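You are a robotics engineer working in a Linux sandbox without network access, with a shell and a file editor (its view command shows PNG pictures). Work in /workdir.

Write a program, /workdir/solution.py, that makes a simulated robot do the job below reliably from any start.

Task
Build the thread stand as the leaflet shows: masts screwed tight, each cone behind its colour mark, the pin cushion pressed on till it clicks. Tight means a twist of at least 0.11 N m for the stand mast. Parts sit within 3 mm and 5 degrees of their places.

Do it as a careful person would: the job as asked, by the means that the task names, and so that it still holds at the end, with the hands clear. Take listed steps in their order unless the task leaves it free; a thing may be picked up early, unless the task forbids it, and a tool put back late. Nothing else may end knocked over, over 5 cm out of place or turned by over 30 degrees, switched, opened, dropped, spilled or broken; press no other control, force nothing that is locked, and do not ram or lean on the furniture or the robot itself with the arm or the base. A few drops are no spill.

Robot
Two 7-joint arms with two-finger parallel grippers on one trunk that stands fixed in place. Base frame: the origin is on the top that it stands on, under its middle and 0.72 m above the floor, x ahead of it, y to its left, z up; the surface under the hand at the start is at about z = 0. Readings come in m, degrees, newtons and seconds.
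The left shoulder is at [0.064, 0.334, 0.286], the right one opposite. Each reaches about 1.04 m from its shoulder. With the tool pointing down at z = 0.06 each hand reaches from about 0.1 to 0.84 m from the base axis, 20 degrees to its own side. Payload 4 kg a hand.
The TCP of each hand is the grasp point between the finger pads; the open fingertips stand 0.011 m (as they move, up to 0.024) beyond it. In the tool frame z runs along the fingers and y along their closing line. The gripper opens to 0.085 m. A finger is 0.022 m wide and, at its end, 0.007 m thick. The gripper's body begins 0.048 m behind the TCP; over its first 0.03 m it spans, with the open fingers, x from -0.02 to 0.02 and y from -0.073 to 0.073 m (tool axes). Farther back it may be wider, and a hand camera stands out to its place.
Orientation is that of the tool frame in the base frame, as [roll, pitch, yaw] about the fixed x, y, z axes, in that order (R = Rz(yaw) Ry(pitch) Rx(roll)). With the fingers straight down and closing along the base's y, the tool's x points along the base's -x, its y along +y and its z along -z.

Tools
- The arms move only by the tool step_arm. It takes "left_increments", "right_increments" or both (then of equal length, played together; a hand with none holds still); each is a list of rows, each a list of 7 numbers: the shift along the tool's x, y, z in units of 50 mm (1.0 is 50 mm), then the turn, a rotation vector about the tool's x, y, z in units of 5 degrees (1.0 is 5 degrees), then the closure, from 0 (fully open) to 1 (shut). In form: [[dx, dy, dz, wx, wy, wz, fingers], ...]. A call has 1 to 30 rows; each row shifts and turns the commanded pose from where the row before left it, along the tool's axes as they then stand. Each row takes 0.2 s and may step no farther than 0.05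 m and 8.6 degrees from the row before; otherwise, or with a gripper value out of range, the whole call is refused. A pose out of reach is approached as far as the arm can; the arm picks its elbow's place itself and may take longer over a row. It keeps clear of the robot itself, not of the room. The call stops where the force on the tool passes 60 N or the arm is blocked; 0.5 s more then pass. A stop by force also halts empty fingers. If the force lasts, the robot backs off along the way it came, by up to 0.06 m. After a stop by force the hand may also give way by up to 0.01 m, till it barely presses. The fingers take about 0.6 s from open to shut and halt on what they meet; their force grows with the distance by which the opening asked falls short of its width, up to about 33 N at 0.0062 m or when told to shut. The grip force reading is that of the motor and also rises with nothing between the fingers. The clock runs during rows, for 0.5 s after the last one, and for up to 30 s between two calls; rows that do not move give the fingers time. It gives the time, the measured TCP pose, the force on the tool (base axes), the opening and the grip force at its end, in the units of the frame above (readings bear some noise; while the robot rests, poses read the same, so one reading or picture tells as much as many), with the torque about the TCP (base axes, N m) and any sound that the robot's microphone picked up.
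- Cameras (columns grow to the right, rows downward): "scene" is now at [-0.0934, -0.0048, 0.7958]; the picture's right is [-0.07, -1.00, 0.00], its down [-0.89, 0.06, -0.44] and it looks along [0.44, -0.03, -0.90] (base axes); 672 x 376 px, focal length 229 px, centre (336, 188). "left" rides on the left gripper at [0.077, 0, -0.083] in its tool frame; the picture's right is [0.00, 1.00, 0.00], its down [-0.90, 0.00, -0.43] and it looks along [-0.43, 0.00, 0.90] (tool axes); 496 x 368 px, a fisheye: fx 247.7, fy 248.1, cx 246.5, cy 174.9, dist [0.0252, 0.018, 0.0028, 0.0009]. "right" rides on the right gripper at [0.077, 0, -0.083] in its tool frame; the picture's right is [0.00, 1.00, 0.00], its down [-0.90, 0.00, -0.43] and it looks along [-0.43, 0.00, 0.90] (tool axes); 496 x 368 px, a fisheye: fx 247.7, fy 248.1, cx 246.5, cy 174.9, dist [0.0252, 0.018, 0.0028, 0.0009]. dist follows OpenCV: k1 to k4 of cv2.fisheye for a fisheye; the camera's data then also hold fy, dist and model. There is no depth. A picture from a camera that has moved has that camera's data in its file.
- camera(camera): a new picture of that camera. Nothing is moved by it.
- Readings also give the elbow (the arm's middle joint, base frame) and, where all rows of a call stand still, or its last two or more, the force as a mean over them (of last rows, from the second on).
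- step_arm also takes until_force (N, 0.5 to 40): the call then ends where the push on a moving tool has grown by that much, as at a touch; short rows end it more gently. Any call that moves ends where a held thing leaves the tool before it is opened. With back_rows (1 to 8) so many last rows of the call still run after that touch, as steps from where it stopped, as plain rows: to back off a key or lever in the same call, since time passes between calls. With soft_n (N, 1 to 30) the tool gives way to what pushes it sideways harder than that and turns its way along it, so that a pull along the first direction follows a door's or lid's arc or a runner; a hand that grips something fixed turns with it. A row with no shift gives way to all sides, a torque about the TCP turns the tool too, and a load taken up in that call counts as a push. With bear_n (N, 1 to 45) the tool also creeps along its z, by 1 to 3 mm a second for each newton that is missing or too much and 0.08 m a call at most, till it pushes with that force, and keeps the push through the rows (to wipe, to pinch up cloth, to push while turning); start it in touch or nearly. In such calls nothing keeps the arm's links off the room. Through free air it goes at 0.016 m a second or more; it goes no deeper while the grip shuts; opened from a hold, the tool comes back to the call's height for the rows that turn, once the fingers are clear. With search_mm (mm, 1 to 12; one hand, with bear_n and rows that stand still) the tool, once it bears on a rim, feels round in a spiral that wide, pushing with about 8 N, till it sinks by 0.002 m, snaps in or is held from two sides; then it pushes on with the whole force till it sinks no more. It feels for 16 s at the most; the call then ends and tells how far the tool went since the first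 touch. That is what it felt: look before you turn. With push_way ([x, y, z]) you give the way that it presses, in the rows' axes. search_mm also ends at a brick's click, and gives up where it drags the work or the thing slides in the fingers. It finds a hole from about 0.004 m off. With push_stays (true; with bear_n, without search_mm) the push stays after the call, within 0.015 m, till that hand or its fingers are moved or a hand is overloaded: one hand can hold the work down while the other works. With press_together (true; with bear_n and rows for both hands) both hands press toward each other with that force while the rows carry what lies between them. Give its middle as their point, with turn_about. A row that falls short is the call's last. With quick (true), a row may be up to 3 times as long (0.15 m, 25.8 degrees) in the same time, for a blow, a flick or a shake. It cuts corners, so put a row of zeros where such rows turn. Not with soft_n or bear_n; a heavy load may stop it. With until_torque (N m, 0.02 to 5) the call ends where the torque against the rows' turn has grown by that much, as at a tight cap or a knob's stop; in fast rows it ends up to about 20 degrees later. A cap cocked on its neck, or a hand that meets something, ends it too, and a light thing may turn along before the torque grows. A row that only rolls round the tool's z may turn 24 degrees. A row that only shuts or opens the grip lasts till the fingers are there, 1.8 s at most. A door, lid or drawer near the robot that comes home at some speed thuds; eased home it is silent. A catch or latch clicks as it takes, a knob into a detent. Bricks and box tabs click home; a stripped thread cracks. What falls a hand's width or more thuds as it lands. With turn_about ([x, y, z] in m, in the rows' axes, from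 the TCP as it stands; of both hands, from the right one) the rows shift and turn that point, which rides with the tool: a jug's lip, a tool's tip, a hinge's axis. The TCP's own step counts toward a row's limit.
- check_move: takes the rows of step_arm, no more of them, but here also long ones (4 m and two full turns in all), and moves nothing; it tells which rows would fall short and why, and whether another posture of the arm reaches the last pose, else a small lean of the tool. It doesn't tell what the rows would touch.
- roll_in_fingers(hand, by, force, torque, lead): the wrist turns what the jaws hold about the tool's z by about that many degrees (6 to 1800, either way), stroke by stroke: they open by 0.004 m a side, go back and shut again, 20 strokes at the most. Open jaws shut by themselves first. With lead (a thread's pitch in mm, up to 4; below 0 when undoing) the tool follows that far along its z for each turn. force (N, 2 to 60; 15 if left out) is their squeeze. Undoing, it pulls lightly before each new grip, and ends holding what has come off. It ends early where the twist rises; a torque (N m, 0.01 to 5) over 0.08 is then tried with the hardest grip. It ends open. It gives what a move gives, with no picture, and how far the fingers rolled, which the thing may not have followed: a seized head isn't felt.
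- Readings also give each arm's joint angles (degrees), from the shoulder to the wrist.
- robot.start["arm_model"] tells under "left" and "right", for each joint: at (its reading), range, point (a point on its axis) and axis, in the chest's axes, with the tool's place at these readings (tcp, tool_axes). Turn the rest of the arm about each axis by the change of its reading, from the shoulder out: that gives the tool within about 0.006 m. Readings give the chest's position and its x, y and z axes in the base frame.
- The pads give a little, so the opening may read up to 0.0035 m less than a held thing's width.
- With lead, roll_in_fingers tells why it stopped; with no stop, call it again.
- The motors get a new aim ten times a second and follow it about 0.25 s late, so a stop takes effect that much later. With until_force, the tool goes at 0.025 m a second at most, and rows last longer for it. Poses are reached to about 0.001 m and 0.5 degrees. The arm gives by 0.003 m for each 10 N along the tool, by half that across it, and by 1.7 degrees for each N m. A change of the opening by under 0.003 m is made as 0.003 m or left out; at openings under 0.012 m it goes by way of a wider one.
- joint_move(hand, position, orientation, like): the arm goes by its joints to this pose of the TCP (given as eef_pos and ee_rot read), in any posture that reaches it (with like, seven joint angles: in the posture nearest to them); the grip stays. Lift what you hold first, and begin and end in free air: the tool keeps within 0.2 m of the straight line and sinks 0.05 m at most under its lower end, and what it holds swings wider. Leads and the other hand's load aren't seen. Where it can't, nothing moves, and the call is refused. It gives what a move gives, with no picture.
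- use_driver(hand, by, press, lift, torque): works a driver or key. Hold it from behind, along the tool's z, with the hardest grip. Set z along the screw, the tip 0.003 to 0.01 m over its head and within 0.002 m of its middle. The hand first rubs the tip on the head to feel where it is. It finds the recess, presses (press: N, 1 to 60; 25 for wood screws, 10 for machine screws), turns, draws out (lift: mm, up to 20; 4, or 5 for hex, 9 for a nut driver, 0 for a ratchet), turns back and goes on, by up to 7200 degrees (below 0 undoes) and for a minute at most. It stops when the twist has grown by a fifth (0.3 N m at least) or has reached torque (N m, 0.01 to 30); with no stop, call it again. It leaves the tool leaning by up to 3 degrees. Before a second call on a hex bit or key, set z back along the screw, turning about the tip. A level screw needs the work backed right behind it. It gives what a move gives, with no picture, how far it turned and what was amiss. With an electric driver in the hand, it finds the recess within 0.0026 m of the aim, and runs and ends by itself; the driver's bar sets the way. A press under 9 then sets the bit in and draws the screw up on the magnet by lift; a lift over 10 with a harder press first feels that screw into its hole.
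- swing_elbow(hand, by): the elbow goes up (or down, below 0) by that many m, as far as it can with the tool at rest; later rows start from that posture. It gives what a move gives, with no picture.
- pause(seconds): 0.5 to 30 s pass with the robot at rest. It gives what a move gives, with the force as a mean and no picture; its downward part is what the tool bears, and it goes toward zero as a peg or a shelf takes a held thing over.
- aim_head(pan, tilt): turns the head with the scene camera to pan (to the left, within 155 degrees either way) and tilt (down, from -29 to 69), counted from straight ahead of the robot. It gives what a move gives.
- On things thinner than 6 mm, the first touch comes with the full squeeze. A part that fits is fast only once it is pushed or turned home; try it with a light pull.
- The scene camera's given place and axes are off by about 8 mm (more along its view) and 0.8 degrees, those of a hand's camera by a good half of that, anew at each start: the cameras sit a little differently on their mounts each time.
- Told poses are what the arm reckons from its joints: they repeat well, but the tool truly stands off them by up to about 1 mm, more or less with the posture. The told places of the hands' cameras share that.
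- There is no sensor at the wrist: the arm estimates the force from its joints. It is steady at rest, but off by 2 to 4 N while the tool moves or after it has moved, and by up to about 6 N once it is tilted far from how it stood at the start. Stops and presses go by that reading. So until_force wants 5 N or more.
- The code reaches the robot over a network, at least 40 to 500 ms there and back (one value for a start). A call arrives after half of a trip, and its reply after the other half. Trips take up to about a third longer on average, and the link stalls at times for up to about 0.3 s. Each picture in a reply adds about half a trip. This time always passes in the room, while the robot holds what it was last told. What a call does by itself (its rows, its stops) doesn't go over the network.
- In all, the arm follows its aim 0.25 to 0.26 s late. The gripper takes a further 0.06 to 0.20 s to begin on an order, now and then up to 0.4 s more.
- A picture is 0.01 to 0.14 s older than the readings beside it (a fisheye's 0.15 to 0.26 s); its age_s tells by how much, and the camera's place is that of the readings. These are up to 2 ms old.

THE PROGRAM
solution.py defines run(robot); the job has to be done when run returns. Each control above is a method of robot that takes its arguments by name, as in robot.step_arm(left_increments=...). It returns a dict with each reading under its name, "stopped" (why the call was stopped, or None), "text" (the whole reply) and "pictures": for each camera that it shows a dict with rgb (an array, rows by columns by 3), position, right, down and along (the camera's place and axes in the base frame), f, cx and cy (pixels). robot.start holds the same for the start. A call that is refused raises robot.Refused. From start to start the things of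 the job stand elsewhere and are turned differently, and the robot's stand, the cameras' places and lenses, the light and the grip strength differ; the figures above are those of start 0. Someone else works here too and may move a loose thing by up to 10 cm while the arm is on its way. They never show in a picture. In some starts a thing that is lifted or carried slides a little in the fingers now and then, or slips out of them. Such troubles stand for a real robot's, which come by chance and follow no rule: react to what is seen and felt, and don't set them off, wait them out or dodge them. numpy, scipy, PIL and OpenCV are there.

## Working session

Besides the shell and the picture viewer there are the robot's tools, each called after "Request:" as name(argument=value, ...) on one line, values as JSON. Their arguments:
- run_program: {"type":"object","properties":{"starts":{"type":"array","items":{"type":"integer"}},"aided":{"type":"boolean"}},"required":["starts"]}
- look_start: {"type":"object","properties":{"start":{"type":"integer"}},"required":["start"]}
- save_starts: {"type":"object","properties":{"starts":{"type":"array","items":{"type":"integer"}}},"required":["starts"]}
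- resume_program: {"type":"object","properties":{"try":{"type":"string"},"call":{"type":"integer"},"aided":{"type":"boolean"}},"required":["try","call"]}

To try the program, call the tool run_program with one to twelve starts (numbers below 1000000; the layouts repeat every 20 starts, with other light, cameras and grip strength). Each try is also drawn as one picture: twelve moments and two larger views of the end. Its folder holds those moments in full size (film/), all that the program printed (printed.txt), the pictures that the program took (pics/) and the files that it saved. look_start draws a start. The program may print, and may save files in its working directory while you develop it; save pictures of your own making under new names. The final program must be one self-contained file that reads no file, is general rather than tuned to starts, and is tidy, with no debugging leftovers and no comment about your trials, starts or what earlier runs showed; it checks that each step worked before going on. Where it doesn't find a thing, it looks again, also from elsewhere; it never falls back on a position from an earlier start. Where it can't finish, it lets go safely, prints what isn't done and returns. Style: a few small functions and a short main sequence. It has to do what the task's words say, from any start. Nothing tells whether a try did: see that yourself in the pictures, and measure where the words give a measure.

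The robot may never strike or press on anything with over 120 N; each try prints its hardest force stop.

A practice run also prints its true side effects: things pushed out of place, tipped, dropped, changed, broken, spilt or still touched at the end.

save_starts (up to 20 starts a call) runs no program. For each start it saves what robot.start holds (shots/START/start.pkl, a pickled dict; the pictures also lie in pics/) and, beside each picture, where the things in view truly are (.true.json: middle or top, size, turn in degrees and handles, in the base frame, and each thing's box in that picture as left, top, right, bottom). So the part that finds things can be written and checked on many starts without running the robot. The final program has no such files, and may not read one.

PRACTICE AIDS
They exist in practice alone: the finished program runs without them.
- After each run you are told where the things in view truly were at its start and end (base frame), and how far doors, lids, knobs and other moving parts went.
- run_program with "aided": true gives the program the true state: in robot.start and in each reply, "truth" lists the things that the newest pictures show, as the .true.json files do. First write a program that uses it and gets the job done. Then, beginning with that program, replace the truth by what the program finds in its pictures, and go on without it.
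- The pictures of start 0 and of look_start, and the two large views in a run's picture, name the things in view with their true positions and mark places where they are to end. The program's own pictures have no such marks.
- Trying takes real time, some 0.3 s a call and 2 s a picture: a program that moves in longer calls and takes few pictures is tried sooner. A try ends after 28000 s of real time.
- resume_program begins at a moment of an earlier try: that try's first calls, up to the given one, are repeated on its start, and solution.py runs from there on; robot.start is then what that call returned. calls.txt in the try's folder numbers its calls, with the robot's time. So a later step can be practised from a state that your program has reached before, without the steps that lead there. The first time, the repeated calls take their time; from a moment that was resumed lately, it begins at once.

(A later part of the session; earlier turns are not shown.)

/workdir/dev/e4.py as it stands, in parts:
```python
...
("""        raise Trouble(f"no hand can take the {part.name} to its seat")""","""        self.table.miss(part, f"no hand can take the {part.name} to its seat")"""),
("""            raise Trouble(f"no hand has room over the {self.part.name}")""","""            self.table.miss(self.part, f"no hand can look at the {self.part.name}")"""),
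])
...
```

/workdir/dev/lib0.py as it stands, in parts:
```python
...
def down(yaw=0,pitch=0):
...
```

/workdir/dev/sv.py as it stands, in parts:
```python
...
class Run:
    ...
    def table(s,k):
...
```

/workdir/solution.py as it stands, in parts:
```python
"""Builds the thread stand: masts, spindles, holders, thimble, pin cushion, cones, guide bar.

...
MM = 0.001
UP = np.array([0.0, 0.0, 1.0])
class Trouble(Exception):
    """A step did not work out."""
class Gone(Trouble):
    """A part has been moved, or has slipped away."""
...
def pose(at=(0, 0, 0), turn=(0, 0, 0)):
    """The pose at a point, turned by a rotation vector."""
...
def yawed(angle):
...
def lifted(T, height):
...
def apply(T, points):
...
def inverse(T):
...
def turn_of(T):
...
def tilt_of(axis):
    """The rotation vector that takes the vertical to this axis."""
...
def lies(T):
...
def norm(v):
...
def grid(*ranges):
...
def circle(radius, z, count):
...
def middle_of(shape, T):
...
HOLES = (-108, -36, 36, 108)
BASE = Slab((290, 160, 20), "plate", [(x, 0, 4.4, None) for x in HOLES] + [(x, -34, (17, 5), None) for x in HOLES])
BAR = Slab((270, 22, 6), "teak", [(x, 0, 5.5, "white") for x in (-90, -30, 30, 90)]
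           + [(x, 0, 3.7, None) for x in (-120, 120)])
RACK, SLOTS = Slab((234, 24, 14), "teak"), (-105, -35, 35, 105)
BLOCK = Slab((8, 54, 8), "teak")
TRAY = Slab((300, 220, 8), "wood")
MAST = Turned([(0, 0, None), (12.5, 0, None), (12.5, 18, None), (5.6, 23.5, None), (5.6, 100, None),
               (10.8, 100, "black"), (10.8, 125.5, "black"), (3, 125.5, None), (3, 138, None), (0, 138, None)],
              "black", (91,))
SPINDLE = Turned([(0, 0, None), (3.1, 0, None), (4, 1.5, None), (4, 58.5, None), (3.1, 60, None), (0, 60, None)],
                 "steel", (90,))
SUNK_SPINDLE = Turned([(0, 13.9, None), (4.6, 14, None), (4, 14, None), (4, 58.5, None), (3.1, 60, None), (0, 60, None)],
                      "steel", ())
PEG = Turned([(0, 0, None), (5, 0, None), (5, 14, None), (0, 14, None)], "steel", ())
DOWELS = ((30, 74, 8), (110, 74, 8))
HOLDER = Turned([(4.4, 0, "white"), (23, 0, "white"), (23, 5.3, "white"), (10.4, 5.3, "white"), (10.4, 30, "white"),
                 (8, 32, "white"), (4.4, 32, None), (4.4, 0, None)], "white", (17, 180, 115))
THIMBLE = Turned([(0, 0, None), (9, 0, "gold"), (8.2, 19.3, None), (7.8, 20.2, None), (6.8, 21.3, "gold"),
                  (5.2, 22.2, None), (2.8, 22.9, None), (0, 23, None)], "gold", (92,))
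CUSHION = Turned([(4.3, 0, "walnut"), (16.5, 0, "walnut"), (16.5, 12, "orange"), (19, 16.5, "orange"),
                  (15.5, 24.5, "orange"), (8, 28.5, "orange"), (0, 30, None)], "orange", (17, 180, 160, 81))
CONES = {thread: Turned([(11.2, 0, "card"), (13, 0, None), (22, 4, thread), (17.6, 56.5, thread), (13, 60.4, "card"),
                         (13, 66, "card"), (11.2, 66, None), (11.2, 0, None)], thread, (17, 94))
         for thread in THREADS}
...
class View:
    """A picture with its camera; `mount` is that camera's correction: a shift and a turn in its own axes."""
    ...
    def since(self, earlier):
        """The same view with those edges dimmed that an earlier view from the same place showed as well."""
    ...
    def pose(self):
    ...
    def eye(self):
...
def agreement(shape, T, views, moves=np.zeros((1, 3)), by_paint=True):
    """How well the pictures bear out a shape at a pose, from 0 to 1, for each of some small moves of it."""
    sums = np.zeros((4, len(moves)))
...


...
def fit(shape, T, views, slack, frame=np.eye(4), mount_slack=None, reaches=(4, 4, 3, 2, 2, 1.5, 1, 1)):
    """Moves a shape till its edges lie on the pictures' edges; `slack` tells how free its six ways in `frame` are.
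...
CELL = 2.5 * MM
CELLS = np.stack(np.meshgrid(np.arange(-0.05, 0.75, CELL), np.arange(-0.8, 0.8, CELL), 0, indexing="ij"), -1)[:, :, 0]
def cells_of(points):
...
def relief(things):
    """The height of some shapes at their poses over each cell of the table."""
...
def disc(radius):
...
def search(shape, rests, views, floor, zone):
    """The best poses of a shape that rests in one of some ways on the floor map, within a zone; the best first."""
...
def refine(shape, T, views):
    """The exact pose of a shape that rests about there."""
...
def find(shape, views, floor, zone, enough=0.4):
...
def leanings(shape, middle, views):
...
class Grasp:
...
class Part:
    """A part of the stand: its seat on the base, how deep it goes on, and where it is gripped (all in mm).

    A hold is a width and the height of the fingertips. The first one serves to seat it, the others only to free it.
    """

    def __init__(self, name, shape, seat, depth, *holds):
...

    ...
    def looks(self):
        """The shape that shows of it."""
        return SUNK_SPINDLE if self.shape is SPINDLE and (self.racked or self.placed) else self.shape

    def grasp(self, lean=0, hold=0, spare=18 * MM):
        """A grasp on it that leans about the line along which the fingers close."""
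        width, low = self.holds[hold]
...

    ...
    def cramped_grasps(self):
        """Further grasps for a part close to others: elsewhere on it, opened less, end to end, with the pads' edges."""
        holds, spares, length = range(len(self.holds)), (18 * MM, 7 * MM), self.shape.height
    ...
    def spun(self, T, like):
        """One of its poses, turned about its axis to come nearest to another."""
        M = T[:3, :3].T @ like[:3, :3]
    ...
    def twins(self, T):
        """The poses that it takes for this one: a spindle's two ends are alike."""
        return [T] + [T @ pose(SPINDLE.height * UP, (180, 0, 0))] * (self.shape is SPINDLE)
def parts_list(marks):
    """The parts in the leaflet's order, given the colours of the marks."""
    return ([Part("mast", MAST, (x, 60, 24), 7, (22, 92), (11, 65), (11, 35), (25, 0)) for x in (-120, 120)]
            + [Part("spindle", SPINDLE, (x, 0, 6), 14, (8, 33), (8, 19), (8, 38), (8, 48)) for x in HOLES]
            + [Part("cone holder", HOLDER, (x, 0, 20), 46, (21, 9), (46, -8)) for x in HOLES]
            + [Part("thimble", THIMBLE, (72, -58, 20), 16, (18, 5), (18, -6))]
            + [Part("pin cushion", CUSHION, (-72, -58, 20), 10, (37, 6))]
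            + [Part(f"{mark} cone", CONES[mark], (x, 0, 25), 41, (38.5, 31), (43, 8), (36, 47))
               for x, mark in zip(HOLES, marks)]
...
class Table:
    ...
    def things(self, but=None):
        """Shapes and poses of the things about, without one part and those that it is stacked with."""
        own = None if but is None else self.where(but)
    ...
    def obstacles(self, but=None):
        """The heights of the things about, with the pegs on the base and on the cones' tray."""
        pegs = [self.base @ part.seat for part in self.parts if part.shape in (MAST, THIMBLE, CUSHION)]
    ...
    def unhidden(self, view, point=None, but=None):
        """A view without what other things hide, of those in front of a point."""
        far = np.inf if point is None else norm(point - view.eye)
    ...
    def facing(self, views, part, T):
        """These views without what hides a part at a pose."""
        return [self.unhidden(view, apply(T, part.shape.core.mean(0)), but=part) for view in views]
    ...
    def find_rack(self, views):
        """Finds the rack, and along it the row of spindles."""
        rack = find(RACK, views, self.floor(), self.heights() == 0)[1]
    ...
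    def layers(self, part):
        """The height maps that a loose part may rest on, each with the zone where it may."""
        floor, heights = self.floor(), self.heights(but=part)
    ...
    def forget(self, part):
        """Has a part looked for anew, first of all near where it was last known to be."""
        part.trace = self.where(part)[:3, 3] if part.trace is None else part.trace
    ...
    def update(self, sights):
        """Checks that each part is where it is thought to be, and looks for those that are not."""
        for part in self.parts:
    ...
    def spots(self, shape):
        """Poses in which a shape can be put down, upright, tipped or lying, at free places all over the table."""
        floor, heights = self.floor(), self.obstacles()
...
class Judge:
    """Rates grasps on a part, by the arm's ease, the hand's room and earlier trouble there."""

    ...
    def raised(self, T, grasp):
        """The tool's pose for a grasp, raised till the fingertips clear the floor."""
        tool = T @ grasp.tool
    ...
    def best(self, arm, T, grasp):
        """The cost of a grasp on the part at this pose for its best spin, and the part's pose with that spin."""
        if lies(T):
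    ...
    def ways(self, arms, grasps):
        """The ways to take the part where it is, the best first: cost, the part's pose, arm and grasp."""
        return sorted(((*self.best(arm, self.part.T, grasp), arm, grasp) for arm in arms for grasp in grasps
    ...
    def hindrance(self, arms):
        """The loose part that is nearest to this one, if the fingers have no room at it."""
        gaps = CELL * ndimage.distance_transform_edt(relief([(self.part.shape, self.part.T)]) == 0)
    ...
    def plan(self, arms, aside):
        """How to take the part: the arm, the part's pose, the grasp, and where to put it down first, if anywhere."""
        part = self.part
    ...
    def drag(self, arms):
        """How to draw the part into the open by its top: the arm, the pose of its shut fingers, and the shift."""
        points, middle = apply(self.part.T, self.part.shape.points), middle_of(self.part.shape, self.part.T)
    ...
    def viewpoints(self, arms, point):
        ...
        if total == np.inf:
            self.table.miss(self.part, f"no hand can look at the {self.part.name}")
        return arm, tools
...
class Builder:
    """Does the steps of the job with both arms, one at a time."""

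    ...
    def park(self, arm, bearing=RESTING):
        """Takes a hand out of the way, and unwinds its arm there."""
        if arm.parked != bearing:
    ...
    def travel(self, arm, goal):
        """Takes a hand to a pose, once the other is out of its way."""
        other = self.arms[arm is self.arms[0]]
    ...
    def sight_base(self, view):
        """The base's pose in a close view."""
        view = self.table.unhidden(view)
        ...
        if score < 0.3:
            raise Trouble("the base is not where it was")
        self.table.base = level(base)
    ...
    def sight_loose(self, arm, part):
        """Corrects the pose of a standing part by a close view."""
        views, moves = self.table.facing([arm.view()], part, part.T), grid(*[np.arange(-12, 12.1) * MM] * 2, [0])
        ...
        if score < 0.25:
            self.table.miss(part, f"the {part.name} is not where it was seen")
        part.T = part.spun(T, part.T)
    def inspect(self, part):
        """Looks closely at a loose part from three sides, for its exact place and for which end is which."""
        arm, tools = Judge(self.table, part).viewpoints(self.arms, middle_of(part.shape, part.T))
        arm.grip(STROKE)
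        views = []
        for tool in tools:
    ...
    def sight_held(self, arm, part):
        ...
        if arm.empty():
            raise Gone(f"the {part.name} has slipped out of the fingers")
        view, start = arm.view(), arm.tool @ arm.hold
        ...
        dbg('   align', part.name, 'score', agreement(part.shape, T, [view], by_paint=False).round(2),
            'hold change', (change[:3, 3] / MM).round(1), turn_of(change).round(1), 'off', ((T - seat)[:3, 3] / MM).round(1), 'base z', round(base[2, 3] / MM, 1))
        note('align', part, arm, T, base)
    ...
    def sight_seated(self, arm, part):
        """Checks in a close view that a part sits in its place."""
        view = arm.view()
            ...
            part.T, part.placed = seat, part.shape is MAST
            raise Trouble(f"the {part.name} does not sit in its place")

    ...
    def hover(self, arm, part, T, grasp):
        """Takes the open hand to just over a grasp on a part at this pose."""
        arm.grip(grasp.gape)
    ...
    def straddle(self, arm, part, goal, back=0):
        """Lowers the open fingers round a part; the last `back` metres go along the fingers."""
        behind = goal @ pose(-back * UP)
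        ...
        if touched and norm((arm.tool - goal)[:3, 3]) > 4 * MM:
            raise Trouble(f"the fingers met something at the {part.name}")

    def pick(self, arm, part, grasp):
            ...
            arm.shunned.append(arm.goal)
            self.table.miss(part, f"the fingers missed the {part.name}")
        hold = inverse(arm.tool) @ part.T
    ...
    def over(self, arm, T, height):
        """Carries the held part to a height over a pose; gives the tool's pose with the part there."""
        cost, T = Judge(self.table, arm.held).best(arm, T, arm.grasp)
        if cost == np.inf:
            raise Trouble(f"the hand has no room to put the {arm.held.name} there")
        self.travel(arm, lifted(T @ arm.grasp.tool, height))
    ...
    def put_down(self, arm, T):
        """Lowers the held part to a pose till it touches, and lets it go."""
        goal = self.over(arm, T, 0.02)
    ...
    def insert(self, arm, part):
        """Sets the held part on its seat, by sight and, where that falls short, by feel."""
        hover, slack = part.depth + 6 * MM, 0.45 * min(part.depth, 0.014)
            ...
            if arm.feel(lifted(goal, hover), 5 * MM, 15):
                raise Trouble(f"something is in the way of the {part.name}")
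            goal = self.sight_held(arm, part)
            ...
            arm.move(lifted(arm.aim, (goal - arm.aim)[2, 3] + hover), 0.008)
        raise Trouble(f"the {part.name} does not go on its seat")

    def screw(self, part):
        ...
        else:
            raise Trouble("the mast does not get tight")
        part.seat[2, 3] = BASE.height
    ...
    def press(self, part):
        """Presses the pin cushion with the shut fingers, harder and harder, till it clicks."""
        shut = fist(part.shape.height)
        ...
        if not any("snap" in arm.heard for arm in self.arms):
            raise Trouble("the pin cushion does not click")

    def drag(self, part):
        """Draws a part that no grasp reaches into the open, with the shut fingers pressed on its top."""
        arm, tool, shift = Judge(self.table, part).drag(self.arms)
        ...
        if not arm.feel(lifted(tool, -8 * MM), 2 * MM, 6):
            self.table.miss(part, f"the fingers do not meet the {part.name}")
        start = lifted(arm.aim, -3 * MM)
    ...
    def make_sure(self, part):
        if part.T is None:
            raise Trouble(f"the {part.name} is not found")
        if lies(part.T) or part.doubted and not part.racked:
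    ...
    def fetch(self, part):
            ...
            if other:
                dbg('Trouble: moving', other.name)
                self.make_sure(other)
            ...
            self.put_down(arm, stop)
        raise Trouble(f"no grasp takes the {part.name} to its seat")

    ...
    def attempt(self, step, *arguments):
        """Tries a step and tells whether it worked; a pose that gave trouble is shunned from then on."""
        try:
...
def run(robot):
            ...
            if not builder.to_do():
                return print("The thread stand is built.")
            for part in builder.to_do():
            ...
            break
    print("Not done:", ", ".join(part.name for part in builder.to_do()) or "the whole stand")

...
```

```bash
cd /workdir
cat > src/e_table.py <<'E'


# ---------------------------------------------------------------- the parts and the table

class Part:
    """A part of the stand: its seat on the base, how deep it goes on, and where it is gripped (all in mm).

    A hold is a width and the height of the fingertips. The first one serves to seat it, the others only to free it.
    `T` is its pose while it is loose and known, and `trace` a point near which to look for it once it is lost.
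    """

    def __init__(self, name, shape, seat, depth, *holds):
        self.name, self.shape, self.seat = name, shape, pose(np.array(seat) * MM)
        self.depth, self.holds = depth * MM, np.array(holds) * MM
        self.spins = range(0, 360, 180 if shape is BAR else 10)
        self.T, self.trace = None, None
        self.racked = self.doubted = self.placed = self.done = False

    @property
    def looks(self):
        """The shape that shows of it."""
        return SUNK_SPINDLE if self.shape is SPINDLE and (self.racked or self.placed) else self.shape

    def grasp(self, lean=0, hold=0, spare=18 * MM):
        """A grasp on it that leans about the line along which the fingers close."""
        width, low = self.holds[hold]
        sin, cos = abs(np.sin(np.radians(lean))), abs(np.cos(np.radians(lean)))
        tool = pose((low + 0.011 * sin + 0.008 * cos) * UP, (0, lean, 0)) @ DOWN
        effort = (min(abs(lean), 60) / 25) ** 2 + 2 * bool(hold) + 4 * (spare < 0.01)
        effort += np.inf if self.shape is HOLDER and abs(lean) > 90 and not hold else 0
        seating = min(lean / 10 + 2, 0) ** 2 + max(lean / 5 - 2, 0) if -35 < lean < 25 and not hold else np.inf
        return Grasp(tool @ pose((0.008 - fingertip(width)) * UP), width, width + spare, effort, seating)

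    def grasps(self, most):
        return [self.grasp(lean) for lean in range(-most, most + 1, 10)]

    def cramped_grasps(self):
        """Further grasps for a part close to others: elsewhere on it, opened less, end to end, with the pads' edges."""
        holds, spares, length = range(len(self.holds)), (18 * MM, 7 * MM), self.shape.height
        across = [self.grasp(0, *way) for way in itertools.product(holds, spares)]
        for side, spare in itertools.product((-90, 90) if length < 0.8 * STROKE else (), spares):
            tool = pose(length / 2 * UP, (side, 0, 0)) @ pose((0.008 - fingertip(length)) * UP)
            across.append(Grasp(tool, length, length + spare, 14))
        return ([self.grasp(*way) for way in itertools.product((-120, -90, -60, 60, 90, 120), holds, spares)]
                + [Grasp(grasp.tool @ pose((shift * MM, 0, 0)), grasp.width, grasp.gape, grasp.effort + abs(shift))
                   for grasp in across for shift in (0, -8, 8)])

    def spun(self, T, like):
        """One of its poses, turned about its axis to come nearest to another."""
        M = T[:3, :3].T @ like[:3, :3]
        spin = np.degrees(np.arctan2(M[1, 0] - M[0, 1], M[0, 0] + M[1, 1]))
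        return T @ yawed(180 * round(spin / 180) if self.shape is BAR else spin)

    def twins(self, T):
        """The poses that it takes for this one: a spindle's two ends are alike."""
        return [T, T @ pose(SPINDLE.height * UP, (180, 0, 0))] if self.shape is SPINDLE else [T]


def parts_list(marks):
    """The parts in the leaflet's order, given the colours of the marks."""
    return ([Part("mast", MAST, (x, 60, 24), 7, (22, 92), (11, 65), (11, 35), (25, 0)) for x in (-120, 120)]
            + [Part("spindle", SPINDLE, (x, 0, 6), 14, (8, 33), (8, 19), (8, 38), (8, 48)) for x in HOLES]
            + [Part("cone holder", HOLDER, (x, 0, 20), 46, (21, 9), (46, -8)) for x in HOLES]
            + [Part("thimble", THIMBLE, (72, -58, 20), 16, (18, 5), (18, -6))]
            + [Part("pin cushion", CUSHION, (-72, -58, 20), 10, (37, 6))]
            + [Part(f"{mark} cone", CONES[mark], (x, 0, 25), 41, (38.5, 31), (43, 8), (36, 47))
               for x, mark in zip(HOLES, marks)]
            + [Part("guide bar", BAR, (0, 60, 146), 12, (22, -4))])


BARRED = 1.0  # the height given to cells that no hand may pass over
SURE = 0.35  # the score from which a find needs no closer look


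class Table:
    """What stands where. Its methods take `sights` as several lists of views, one for each region."""

    def __init__(self, arms):
        self.base, self.parts, self.trays, self.racks, self.misses = np.eye(4), [], [], [], []
        self.clutter = np.float32(BARRED * (CELLS[..., 0] > 0.625))
        for column in [arm.shoulder for arm in arms] + [np.zeros(3)]:
            self.clutter[distance_from(column) < 0.055] = BARRED

    def where(self, part):
        return self.base @ part.seat if part.placed else part.T

    def covered(self, part):
        """Whether a later part sits over this one."""
        return part.placed and any(other.placed and norm((other.seat - part.seat)[:2, 3]) < MM
                                   for other in self.parts[self.parts.index(part) + 1:])

    def things(self, but=None):
        """Shapes and poses of the things about, without one part and those that it is stacked with."""
        own = None if but is None else self.where(but)
        things = [(part.shape, self.where(part)) for part in self.parts if part is not but]
        return self.racks + [(shape, T) for shape, T in things
                             if T is not None and (own is None or lies(own) or norm((T - own)[:2, 3]) > 0.01)]

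    # -------- maps

    def floor(self):
        return relief(self.trays + [(BASE, self.base)])

    def heights(self, but=None):
        return np.maximum(relief(self.things(but)), self.clutter)

    def obstacles(self, but=None):
        """The heights of the things about, with the pegs on the base and on the cones' tray."""
        pegs = [self.base @ part.seat for part in self.parts if part.shape in (MAST, THIMBLE, CUSHION)]
        pegs += [T @ pose(np.multiply(dowel, MM)) for _, T in self.trays[1:] for dowel in DOWELS]
        return np.maximum(self.heights(but), relief([(PEG, T) for T in pegs]))

    def airspace(self):
        """The heights to pass over, with room to spare round the things on the table."""
        heights = np.maximum(self.obstacles(), self.floor())
        return np.maximum(heights, cv2.dilate(heights * (heights < BARRED), disc(0.015)))

    def layers(self, part):
        """The height maps that a loose part may rest on, each with the zone where it may."""
        floor, heights = self.floor(), self.heights(but=part)
        free = cv2.dilate(heights, disc(CELL)) == 0
        if part.shape is BAR:
            aloft = [(FLAT + z, heights < z + 0.02) for z in (0.035, 0.06, 0.091)]
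            return [(floor + BLOCK.height, free), (floor, free)] + aloft
        return [(floor, free), (np.maximum(floor, heights), ~free & (heights < floor + 0.016))]

    def odds(self, shape):
        """How far to believe in a shape at each cell: less wherever it was missed."""
        odds = FLAT + 1
        for other, point in self.misses:
            odds[distance_from(point) < 0.025] *= 0.6 if other is shape else 1
        return odds

    def spots(self, shape):
        """Poses in which a shape can be put down, upright, tipped or lying, at free places all over the table."""
        floor, heights = self.floor(), self.obstacles()
        flat = (heights == 0) & (cv2.dilate(floor, disc(CELL)) == floor) & (floor < BASE.height / 2)
        room = CELL * np.minimum(2 * ndimage.distance_transform_edt(flat), ndimage.distance_transform_edt(heights == 0))
        surface = (CELLS + floor[..., None] * UP).reshape(-1, 3)
        places = [surface[np.argmax(room.clip(0, 0.08) - 0.3 * distance_from(aim))]
                  for aim in grid((0.25, 0.42), (-0.24, -0.08, 0.08, 0.24))]
        poses = [pose(place) @ stance for place in places for stance in shape.stances]
        heights = cv2.dilate(np.maximum(heights, floor), disc(0.005))
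        return [T for T in poses if sunk(apply(T, shape.points), heights) < MM]

    # -------- taking in what the views show

    def unhidden(self, view, point=None, but=None):
        """A view without what other things hide, of those in front of a point."""
        far = np.inf if point is None else norm(point - view.eye)
        pieces = [apply(T, piece) for shape, T in self.things(but) for piece in shape.pieces]
        return view.behind([piece for piece in pieces if norm(piece.mean(0) - view.eye) < far])

    def facing(self, views, part, T):
        """These views without what hides a part at a pose."""
        return [self.unhidden(view, core_of(part.shape, T), but=part) for view in views]

    def furnish(self, scene, close, wide):
        """Takes in what stays as it is: trays, clutter, rack, and the marks that tell the order of the cones."""
        self.trays = [(TRAY, level(needed("tray", find(TRAY, views, FLAT, side * CELLS[..., 1] > 0.05, 0.2))))
                      for side, views in zip((1, -1), wide)]
        self.clutter = np.maximum(self.clutter, clutter([scene] + sum(close + wide, []), self.floor()))
        self.parts = parts_list(read_marks(sum(close, []), self.base))
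        bar = self.parts[-1]
        self.seek(bar, wide)
        self.find_rack(wide[0])
        if bar.T is not None:
            self.racks += [(BLOCK, bar.T @ pose((x, 0, -BLOCK.height))) for x in (-0.07, 0.07)]

    def find_rack(self, views):
        """Finds the rack, and along it the row of spindles."""
        rack = needed("rack", find(RACK, views, self.floor(), self.heights() == 0))
        slots = [pose(apply(rack, (x * MM, 0, 0))) for x in SLOTS]
        moves = grid(np.arange(-25, 26), np.arange(-6, 7), [0]) * MM @ rack[:3, :3].T
        shift = pose(moves[sum(agreement(SUNK_SPINDLE, T, views, moves) for T in slots).argmax()])
        self.racks = [(RACK, shift @ rack)]
        for part, T in zip([part for part in self.parts if part.shape is SPINDLE], slots):
            part.racked, part.T = True, refine(SUNK_SPINDLE, shift @ T, views)

    def follow_base(self, views):
        """Finds the base again, where it was or nearby."""
        found = needed("base", find(BASE, views, FLAT, distance_from(self.base[:3, 3]) < 0.15))
        found = found @ yawed(180 * (found[:3, 0] @ self.base[:3, 0] < 0))
        poses = [refine(BASE, T, views) for T in (self.base, found)]
        self.base = level(max(poses, key=lambda T: agreement(BASE, T, views)[0]))
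        dbg('base', self.base[:2, 3], agreement(BASE, self.base, views).round(2))

    def seek(self, part, sights):
        """Looks for a loose part in one region after another; places far from its trace count for less."""
        odds, best = self.odds(part.shape), (0.04, None)
        if part.trace is not None:
            odds /= 1 + (distance_from(part.trace) / 0.22) ** 4
        own_side_first = sights if part.shape in (BAR, HOLDER, SPINDLE) else sights[::-1]
        sights = [[self.unhidden(view) for view in views] for views in own_side_first]
        for (floor, zone), views in itertools.product(self.layers(part), sights):
            if best[0] < SURE:
                best = max(best, find(part.shape, views, floor, zone * odds), key=rating)
        part.T, part.doubted = best[1], part.doubted or best[0] < SURE
        dbg('found', part.name, round(best[0], 2), *([] if part.T is None else [middle_of(part.shape, part.T).round(4), tilt_of(part.T[:3, 2]).round()]))

    def locate(self, part, views):
        """The pose of a loose part in close views, whether it rests flat or leans on something, and its score."""
        shape, middle, views = part.shape, middle_of(part.shape, part.T), self.facing(views, part, part.T)
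        lows = cv2.erode(self.floor(), disc(CELL))
        tops = cv2.dilate(np.maximum(self.floor(), self.obstacles(part)), disc(CELL))
        found = [(0.85 * agreement(shape, T, views)[0] * borne(shape, T, lows, tops), T)
                 for T in leanings(shape, middle, views)]
        found += [find(shape, views, floor, zone & (distance_from(middle) < 0.03), 1)
                  for floor, zone in self.layers(part)]
        T = max(found, key=rating)[1]
        rise = np.clip(sunk(apply(T, shape.points), lows), 0, 3 * MM) if shape is SPINDLE else 0
        return lifted(T, rise), outlined(shape, T, views)

    def forget(self, part):
        """Has a part looked for anew, first of all near where it was last known to be."""
        part.trace = self.where(part)[:3, 3] if part.trace is None else part.trace
        part.T, part.racked, part.placed, part.done = None, False, False, False

    def miss(self, part, why):
        """Notes that a part is not to be had where it was thought to be, and gives the trouble to raise."""
        self.misses.append((part.shape, core_of(part.shape, part.T)))
        self.forget(part)
        return Gone(why)

    def recheck(self, part, sights):
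        """Forgets a part's place if no views show it there; one that was being set may have stuck on its way down."""
        T, unsure = self.where(part), part.placed and not part.done and part.shape is not MAST
        moves = grid(*[(-1.5 * MM, 0, 1.5 * MM)] * 2, np.arange(0, unsure * part.depth + MM, 3 * MM))
        scores = np.max([agreement(part.looks, T, self.facing(views, part, T), moves, unsure) for views in sights], 0)
        dbg('   still', part.name, part.placed, part.done, round(scores.max(), 2), moves[scores.argmax()] / MM)
        if scores.max() < (0.32 if unsure else 0.17):
            self.forget(part)
        elif moves[scores.argmax(), 2] > 4 * MM:
            part.T, part.placed = pose(moves[scores.argmax()]) @ T, False

    def update(self, sights):
        """Checks that each part is where it is thought to be, and looks for those that are not."""
        for part in self.parts:
            fast = part.done and part.shape in (MAST, CUSHION)
            if self.where(part) is not None and not fast and not self.covered(part):
                self.recheck(part, sights)
        for part in sorted(self.parts, key=lambda part: -part.shape.radius):
            if self.where(part) is None:
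                self.seek(part, sights)


def borne(shape, T, lows, tops):
    """How well a shape could rest at a pose, from 0 to 1: not under the low map, and propped by the top map."""
    points = apply(T, shape.points)
    gaps = points[:, 2] - tops[cells_of(points)]
    props = (points - middle_of(shape, T))[gaps < max(gaps.min(), 0) + 5 * MM, :2] @ T[:2, 2]
    amiss = max(sunk(points, lows), gaps.min(), props.min(), -props.max(), 0)
    return 1 / (1 + (amiss / 0.008) ** 2)


# ---------------------------------------------------------------- choosing grasps

# What it costs if the hand comes nearer to a thing than these margins.
MARGINS = ((0, np.inf), (0.0025, 12), (0.005, 6), (0.01, 3), (0.015, 1), (0.025, 0.4))


class Judge:
    """Rates grasps on a part, by the arm's ease, the hand's room and earlier trouble there."""

    def __init__(self, table, part):
        self.table, self.part, self.seat = table, part, table.base @ part.seat
        self.axis = np.outer(np.arange(0, part.shape.height, MM / 2), UP)
        self.floor, self.heights = cv2.dilate(table.floor(), disc(CELL)), table.obstacles(but=part)
        self.maps = self.zones(self.heights)
        self.seat_maps = self.zones(self.heights * (distance_from(self.seat[:3, 3]) > 0.026))

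    def zones(self, heights):
        """Height maps, each with what it costs to dip under it."""
        return [(cv2.dilate(np.where(heights > 0, heights + margin, -1), disc(margin)), cost)
                for margin, cost in MARGINS] + [(self.floor, np.inf)]

    def raised(self, T, grasp):
        """The tool's pose for a grasp, raised till the fingertips clear the floor."""
        tool = T @ grasp.tool
        return lifted(tool, max(sunk(apply(tool, grasp.tips), self.floor) + MM, 0))

    def grips(self, T, tool, width):
        """Whether the pads still reach the part's axis from a tool pose."""
        x, _, z = apply(inverse(tool) @ T, self.axis).T
        return width > 0 and np.sum((abs(x) < 0.011) & (z < fingertip(width) - MM)) > 5

    def cost(self, arm, T, grasp):
        """The cost of a grasp on the part at this pose."""
        tool = T @ grasp.tool
        cost = max(arm.strain(tool), arm.strain(lifted(tool, 0.12))) + (tool[2, 1] / 0.25) ** 2 + grasp.effort
        if cost == np.inf:
            return cost
        raised = self.raised(T, grasp)
        if raised[2, 3] > tool[2, 3] and not self.grips(T, raised, grasp.width):
            return np.inf
        points = apply(raised, grasp.cloud)
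        cells, maps = cells_of(points), self.seat_maps if norm((T - self.seat)[:2, 3]) < 5 * MM else self.maps
        cost += sum(fine for heights, fine in maps if (heights[cells] > points[:, 2]).any())
        return cost + sum(12 * np.exp(-norm((tool - bad)[:2, 3]) / 0.04 - ((tool - bad)[:3, :3] ** 2).sum())
                          for bad in arm.shunned)

    def best(self, arm, T, grasp):
        """The cost of a grasp on the part at this pose for its best spin, and the part's pose with that spin."""
        if lies(T):
            way = np.arctan2(grasp.tool[1, 2], grasp.tool[0, 2])
            poses = [twin @ yawed(np.degrees(np.arctan2(-twin[2, 1], -twin[2, 0]) - way) + roll)
                     for twin in self.part.twins(T) for roll in (0, -20, 20)]
        else:
            poses = [T @ yawed(spin) for spin in self.part.spins]
        costs = np.array([self.cost(arm, spun, grasp) for spun in poses])
        if len(costs) > 6:
            costs += 0.2 * sum((np.roll(costs, k) - grasp.effort).clip(0, 6) for k in (-1, 1))
        return costs.min(), poses[costs.argmin()]

    def easiest(self, arms, grasp):
        """The arm that best reaches a grasp on the part in its seat, and the part's pose with the best spin."""
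        options = [(arm, *self.best(arm, self.seat, grasp)) for arm in arms]
        arm, cost, T = min(options, key=lambda option: option[1] + 2 * bool(option[0].parked))
        if cost == np.inf:
            raise Trouble(f"no hand has room over the {self.part.name}")
        return arm, T

    def stroke(self, arms):
        """How to turn the part in its seat: the arm, the spin at which each stroke begins, and the stroke's angle."""
        grasp, options = self.part.grasp(), []
        for arm in arms:
            costs = [self.cost(arm, self.seat @ yawed(spin), grasp) for spin in range(0, 360, 10)]
            for first, count in itertools.product(range(36), (12, 9, 6)):
                worst = max(costs[first - k] for k in range(count + 1))
                options.append((worst + 18 / count + bool(arm.parked), arm, yawed(10 * first), 10 * count))
        cost, arm, spin, angle = min(options, key=rating)
        dbg('   screw', arm.name, angle, cost)
        if cost == np.inf:
            raise Trouble(f"no hand has room to turn the {self.part.name}")
        return arm, spin, angle

    def ways(self, arms, grasps):
        """The ways to take the part where it is, the best first: cost, the part's pose, arm and grasp."""
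        return sorted(((*self.best(arm, self.part.T, grasp), arm, grasp) for arm in arms for grasp in grasps
                       if grasp.effort < np.inf), key=rating)

    def hindrance(self, arms):
        """The loose part that is nearest to this one, if the fingers have no room at it."""
        gaps = CELL * ndimage.distance_transform_edt(relief([(self.part.shape, self.part.T)]) == 0)
        others = [other for other in self.table.parts
                  if not (other is self.part or other.T is None or other.placed or other.racked)]
        gap, other = min(((gaps[cells_of(apply(other.T, other.shape.points))].min() - other.shape.height / 2, other)
                          for other in others), key=rating, default=(1, None))
        return other if gap < 0.01 and self.ways(arms, self.part.grasps(140))[0][0] > 20 else None

    def totals(self, ways, stops):
        """What it costs to get the part to its seat, for each stop to put it down at first and each way to take it.

        The first stop is the seat itself; from the others it is taken up again, at most twice.
        """
        places, sides = np.array(stops)[:, :3, 3], np.array([arm.side for _, _, arm, _ in ways])
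        costs = np.array([[self.best(arm, T, grasp)[0] for _, _, arm, grasp in ways] for T in stops])
        costs += np.vstack([[grasp.seating for *_, grasp in ways], np.outer(-15 * places[1:, 1], sides).clip(0)])
        legs = (costs[:, None] + costs).min(-1) + 10 * norm(places[:, None] - places) + 8
        onward = np.minimum(legs[0], (legs + legs[0]).min(1)) + 10 * norm(places - self.part.T[:3, 3])
        onward[0] = 0
        return costs + onward[:, None] + [cost for cost, *_ in ways] + (-15 * self.part.T[1, 3] * sides).clip(0)

    def plan(self, arms, aside):
        """How to take the part: the arm, the part's pose, the grasp, and where to put it down first, if anywhere."""
        part = self.part
        for most, cramped, enough in ((30, False, 9), (140, False, 45), (140, True, np.inf)):
            ways = self.ways(arms, part.grasps(most)) + (self.ways(arms, part.cramped_grasps())[:24] if cramped else [])
            stops = [self.seat] + (self.table.spots(part.shape) if most > 30 else [])
            totals = self.totals(ways, stops)
            totals[0] += np.inf if aside else 0
            if totals.min() < enough:
                stop, way = np.unravel_index(totals.argmin(), totals.shape)
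                _, T, arm, grasp = ways[way]
                dbg('   plan', arm.name, round(tilt_of(-grasp.tool[:3, 2])[1]), 'stop', stop, *np.round([totals.min(), ways[way][0], 0], 1), stops[stop][:3, 3].round(3), tilt_of(stops[stop][:3, 2]).round(), 'w', grasp.width, grasp.gape)
                return arm, T, grasp.moved(inverse(T) @ self.raised(T, grasp)), stops[stop] if stop else None
        return None

    def drag(self, arms):
        """How to draw the part into the open by its top: the arm, the pose of its shut fingers, and the shift."""
        part = self.part
        points, middle = apply(part.T, part.shape.points), middle_of(part.shape, part.T)
        open_ground = np.maximum(self.floor, self.heights) < points[:, 2].min() + 4 * MM
        room = np.sqrt(ndimage.distance_transform_edt(open_ground))
        shift = max(circle(0.03, 0, 24),
                    key=lambda shift: sum(room[cells_of(points + share * shift)].mean() for share in (0.2, 0.6, 1)))
        top = middle[2] + BAR.height / 2 if part.shape is BAR else relief([(part.shape, part.T)])[cells_of(middle)]
        fists, options = [fist(top, lean) for lean in (0, -20, 20)], []
        for arm, shut, off, spin in itertools.product(arms, fists, range(3), range(0, 360, 10)):
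            T = pose(middle * (1, 1, 0) + 0.15 * off * shift) @ yawed(spin)
            options.append((self.cost(arm, T, shut) + self.cost(arm, pose(shift) @ T, shut) + off, arm, T @ shut.tool))
        cost, arm, tool = min(options, key=rating)
        dbg('   plan', arm.name, 0, 'stop', 0, round(cost, 1), (shift / MM).round(), tool[:3, 3].round(3), 'drag')
        if cost == np.inf:
            raise self.table.miss(part, f"no hand can get at the {part.name}")
        return arm, tool, shift

    def viewpoints(self, arms):
        """An arm, and three tool poses from which its camera sees the part closely and from different sides."""
        point, tours = middle_of(self.part.shape, self.part.T), []
        looks = [Grasp(DOWN @ pose((-0.015, 0, -back)), STROKE, STROKE, 25 * back) for back in (0.07, 0.11, 0.16)]
        ways = [(pose(point, tilt) @ yawed(yaw), look, norm(tilt) / 25) for tilt in [0 * UP, *circle(25, 0, 6)]
                for yaw in range(0, 360, 30) for look in looks]
        rays = np.array([apply(T @ look.tool, EYE) - point for T, look, _ in ways])
        hidden = [3 * (sunk(point + np.outer(np.linspace(0.1, 1, 30), ray), self.heights) > 0) for ray in rays]
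        rays /= norm(rays)[:, None]
        for arm in arms:
            costs, total, tools = np.add([self.cost(arm, T, look) + extra for T, look, extra in ways], hidden), 0, []
            for _ in range(3):
                total, (T, look, _) = total + costs.min(), ways[costs.argmin()]
                tools.append(T @ look.tool)
                costs += 8 * np.exp(-(norm(rays - rays[costs.argmin()]) / 0.6) ** 2)
            tours.append((total, arm, tools))
        total, arm, tools = min(tours, key=rating)
        if total == np.inf:
            raise self.table.miss(self.part, f"no hand can look at the {self.part.name}")
        return arm, sorted(tools, key=lambda tool: arm.split(tool)[6])
E
cat > src/f_job.py <<'E'


# ---------------------------------------------------------------- the work

# Places to look from: x, y, z and yaw, for the left hand; the right hand's are their mirror images.
ROUND_BASE = ((0, -0.05, 0.21, 200), (0, 0.04, 0.23, 135), (0, -0.05, 0.21, 70), (0, 0.04, 0.23, 5))
OVERVIEW = ((0.33, 0.14, 0.28, 45), (0.42, 0.3, 0.26, 90), (0.26, 0.3, 0.26, 90), (0.28, 0.3, 0.28, 180),
            (0.42, 0.38, 0.28, 180), (0.33, 0.46, 0.33, 135))
OUTSKIRTS = ((0.22, 0.1, 0.3, 30), (0.3, 0.15, 0.33, 160), (0.45, 0.35, 0.33, 120), (0.3, 0.32, 0.33, 45),
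             (0.35, 0.55, 0.33, 180), (0.2, 0.6, 0.33, 135))
RESTING, ASIDE = 25, 135  # bearings at which a hand is parked
THREAD = 1680  # degrees that take a mast down its stud, with strokes to spare in which the pads slip on it
STUCK = 0.09  # N m of twist that tell a mast at its stop from one that still runs
ROUNDS, PATIENCE = 60, 10  # most looks over the table in all, and in a row without a part going in


class Builder:
    """Does the steps of the job with both arms, one at a time."""

    def __init__(self, robot):
        self.robot, self.arms = robot, [Arm(robot, "left"), Arm(robot, "right")]
        self.table, self.hub, self.backdrops = Table(self.arms), None, []
        self.offsets = itertools.cycle([np.zeros(3), *circle(0.02, 0.02, 4)])
        self.offset = np.zeros(3)

    def park(self, arm, bearing=RESTING):
        """Takes a hand out of the way, and unwinds its arm there."""
        if arm.parked != bearing:
            arm.travel(arm.rest(bearing), self.table.airspace())
            if arm.wound > 20:
                arm.jump(arm.rest(bearing))
            arm.parked = bearing

    def travel(self, arm, goal):
        """Takes a hand to a pose, once the other is out of its way."""
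        other = self.arms[arm is self.arms[0]]
        if arm.parked:
            self.park(arm)
        if other.parked != ASIDE:
            self.park(other)
        self.park(other, ASIDE if norm(goal[:2, 3] - other.shoulder[:2]) < 0.16 else RESTING)
        try:
            arm.travel(goal, self.table.airspace())
        except OutOfReach:
            self.park(arm)
            arm.travel(goal, self.table.airspace())

    # -------- looking

    def look(self, arm, places, origin=(0, 0, 0)):
        """A hand's views from some places, counted from an origin."""
        views = []
        for x, y, z, yaw in places:
            self.travel(arm, pose(self.offset + origin + (x, y * arm.side, z), yaw * arm.side * UP) @ DOWN)
            views.append(arm.view())
        return views

    def glimpse(self):
        """The head's view, and the base's rough pose in it."""
        self.robot.aim_head(pan=500 * self.offset[1], tilt=64 - 200 * abs(self.offset[0]))
        scene = View(self.robot.camera(camera="scene")["pictures"]["scene"], np.zeros(6))
        ahead = (abs(CELLS[..., 0] - 0.3) < 0.2) & (abs(CELLS[..., 1]) < 0.35)
        found = search(BASE, sum(BASE.rests, []), [scene], FLAT, ahead)
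        return scene, needed("base", max(found, key=rating, default=(0, None)))

    def first_survey(self):
        """Calibrates the hands' cameras on the base, and finds the trays and the parts; from other places each time."""
        self.table, self.offset, close, wide = Table(self.arms), next(self.offsets), [], []
        for arm in self.arms:
            arm.jump(arm.rest(RESTING))
            arm.parked = RESTING
        scene, self.table.base = self.glimpse()
        self.hub = (max(self.table.base[0, 3], 0.26), self.table.base[1, 3], 0)
        for arm in self.arms:
            close.append(self.look(arm, ROUND_BASE, self.hub))
            self.table.base = calibrate(close[-1], self.table.base)
            wide.append(self.look(arm, OVERVIEW))
        self.table.furnish(scene, close, wide)
        self.table.update(wide)
        self.backdrops = [self.table.unhidden(view) for view in sum(close + wide, [])]

    def survey(self, thorough):
        """Looks the table over for where the base and the parts now are; if thorough, its outskirts too."""
        if not self.backdrops:
            self.first_survey()
            return
        close, far, wide = zip(*[(self.look(arm, ROUND_BASE, self.hub), self.look(arm, OUTSKIRTS if thorough else ()),
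                                  self.look(arm, OVERVIEW)) for arm in self.arms])
        self.table.follow_base(sum(close, []))
        left_to_right = far[0], wide[0], close[0], close[1], wide[1], far[1]
        self.table.update([[view.since(self.backdrops) for view in views] for views in left_to_right if views])

    def sight_base(self, view):
        """The base's pose in a close view."""
        views = [self.table.unhidden(view)]
        base = fit(BASE, self.table.base, views, (0.005, 0.005, 0.0015, 0.2, 0.2, 2),
                   reaches=(10, 8, 6, 4, 3, 2, 2, 1.5, 1, 1))
        dbg('   base', round(outlined(BASE, base, views), 2), ((base - self.table.base)[:3, 3] / MM).round(1))
        if outlined(BASE, base, views) < 0.3:
            raise Trouble("the base is not where it was")
        self.table.base = level(base)
        return base

    def sight_loose(self, arm, part):
        """Corrects the pose of a standing part by a close view."""
        views, moves = self.table.facing([arm.view()], part, part.T), MM * grid(range(-12, 13), range(-12, 13), [0])
        scores = agreement(part.looks, part.T, views, moves, by_paint=False) * (1 - 10 * norm(moves))
        T = refine(part.looks, pose(moves[scores.argmax()]) @ part.T, views)
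        dbg('   sharpen', part.name, round(outlined(part.looks, T, views), 2), ((T - part.T)[:3, 3] / MM).round(1), tilt_of(T[:3, 2]).round(1))
        note('sharpen', part, arm, T)
        if outlined(part.looks, T, views) < 0.25:
            raise self.table.miss(part, f"the {part.name} is not where it was seen")
        part.T = part.spun(T, part.T)

    def inspect(self, part):
        """Looks closely at a loose part from three sides, for its exact place and for which end is which.

        Where a part shows up again after it was missed there, a fainter outline will do.
        """
        arm, tools = Judge(self.table, part).viewpoints(self.arms)
        arm.grip(STROKE)
        views = []
        for tool in tools:
            self.travel(arm, tool)
            views.append(arm.view())
        T, score = self.table.locate(part, views)
        dbg('   inspect', part.name, round(score, 2), (middle_of(part.shape, T) / MM).round(1), ((middle_of(part.shape, T) - middle_of(part.shape, part.T)) / MM).round(1), tilt_of(T[:3, 2]).round(1))
        note('inspect', part, arm, T, table=self.table)
        least = 0.4 * self.table.odds(part.shape)[cells_of(core_of(part.shape, part.T))]
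        if score < (0.2 if part.shape is SPINDLE else max(least, 0.2)):
            raise self.table.miss(part, f"the {part.name} is not where it was seen")
        part.T, part.doubted = max(part.twins(T), key=lambda twin: twin[2, 2]), False
        part.trace = None if score > 0.45 else part.trace

    def sight_held(self, arm, part):
        """Looks at the held part and at the base; gives the tool's pose that puts the part in its seat."""
        if not arm.loaded():
            raise Gone(f"the {part.name} has slipped out of the fingers")
        view, start, reaches = arm.view(), arm.tool @ arm.hold, (8, 6, 4, 3, 2, 2, 1.5, 1, 1)
        T = fit(part.shape, start, [view], (0.0015, 0.0015, 0.004, 0.5, 2, 0.3), start, reaches=reaches)
        if abs((inverse(start) @ T)[2, 3]) < 2 * MM:
            T = fit(part.shape, start, [view], (0.0015, 0.0015, 0.0003, 0.5, 1, 0.3), start, reaches=reaches)
        base = self.sight_base(view.behind([apply(T, piece) for piece in part.shape.pieces]))
        seat = part.spun(pose(apply(base, part.seat[:3, 3])) @ yawed(turn_of(self.table.base)[2]), T)
        dbg('   align', part.name, 'score', round(outlined(part.shape, T, [view]), 2), 'hold change', ((inverse(start) @ T)[:3, 3] / MM).round(1), turn_of(inverse(start) @ T).round(1), 'off', ((T - seat)[:3, 3] / MM).round(1), 'base z', round(base[2, 3] / MM, 1))
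        note('align', part, arm, T, base)
        return seat @ inverse(T) @ arm.tool

    def sight_seated(self, arm, part):
        """Checks in a close view that a part sits in its place."""
        view = arm.view()
        seat = self.sight_base(view) @ part.seat
        views = self.table.facing([view], part, seat)
        T = fit(part.looks, seat, views, (0.002, 0.002, 0.003, 2, 2, 1))
        dbg('   check', part.name, round(outlined(part.looks, T, views), 2), ((T - seat)[:3, 3] / MM).round(1), turn_of(T @ inverse(seat)).round(1))
        note('check', part, arm, T, self.table.base)
        if outlined(part.looks, T, views) < 0.25 or norm((T - seat)[:3, 3]) > 5 * MM:
            part.T, part.placed = seat, part.shape is MAST
            raise Trouble(f"the {part.name} does not sit in its place")

    # -------- taking and putting

    def hover(self, arm, part, T, grasp):
        """Takes the open hand to just over a grasp on a part at this pose."""
        arm.grip(grasp.gape)
        rise = apply(T, part.shape.points)[:, 2].max() + 0.02 - apply(T @ grasp.tool, grasp.cloud)[:, 2].min()
        self.travel(arm, lifted(T @ grasp.tool, max(rise, 0)))

    def straddle(self, arm, part, goal, back=0):
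        """Lowers the open fingers round a part; the last `back` metres go along the fingers."""
        behind = goal @ pose(-back * UP)
        touched = arm.follow(line(arm.aim, behind, 5 * MM) + line(behind, goal, 5 * MM), until_force=10)
        if touched and norm((arm.tool - goal)[:3, 3]) > 4 * MM:
            raise Trouble(f"the fingers met something at the {part.name}")

    def pick(self, arm, part, grasp):
        """Grips a loose part and lifts it."""
        if arm.wound > 60:
            self.park(arm)
        back = 0.035 if lies(part.T) else 0
        self.hover(arm, part, part.T, grasp.moved(grasp.tool @ pose(-back * UP)))
        if not back:
            self.sight_loose(arm, part)
            arm.move(lifted(part.T @ grasp.tool, (arm.aim - part.T @ grasp.tool)[2, 3] - 0.012))
        self.straddle(arm, part, part.T @ grasp.tool, back)
        arm.grip(0)
        if abs(arm.opening - grasp.width) > 5 * MM:
            arm.shunned.append(arm.goal)
            raise self.table.miss(part, f"the fingers missed the {part.name}")
        hold = inverse(arm.tool) @ part.T
        hold[1, 3] -= apply(hold, grasp.tool[2, 3] * UP)[1]
        arm.held, arm.grasp = part, grasp.moved(inverse(hold))
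        arm.move(lifted(arm.aim, 0.03), 0.008)
        part.T, part.racked = None, False

    def withdraw(self, arm, part, gape):
        """Opens the hand, and takes it up clear of a part."""
        arm.held = None
        arm.grip(gape)
        top = apply(self.table.where(part), part.shape.points)[:, 2].max()
        arm.move(lifted(arm.aim, top + 0.02 - apply(arm.aim, hand(arm.opening))[:, 2].min()))

    def over(self, arm, T, height):
        """Carries the held part to a height over a pose; gives the tool's pose with the part there."""
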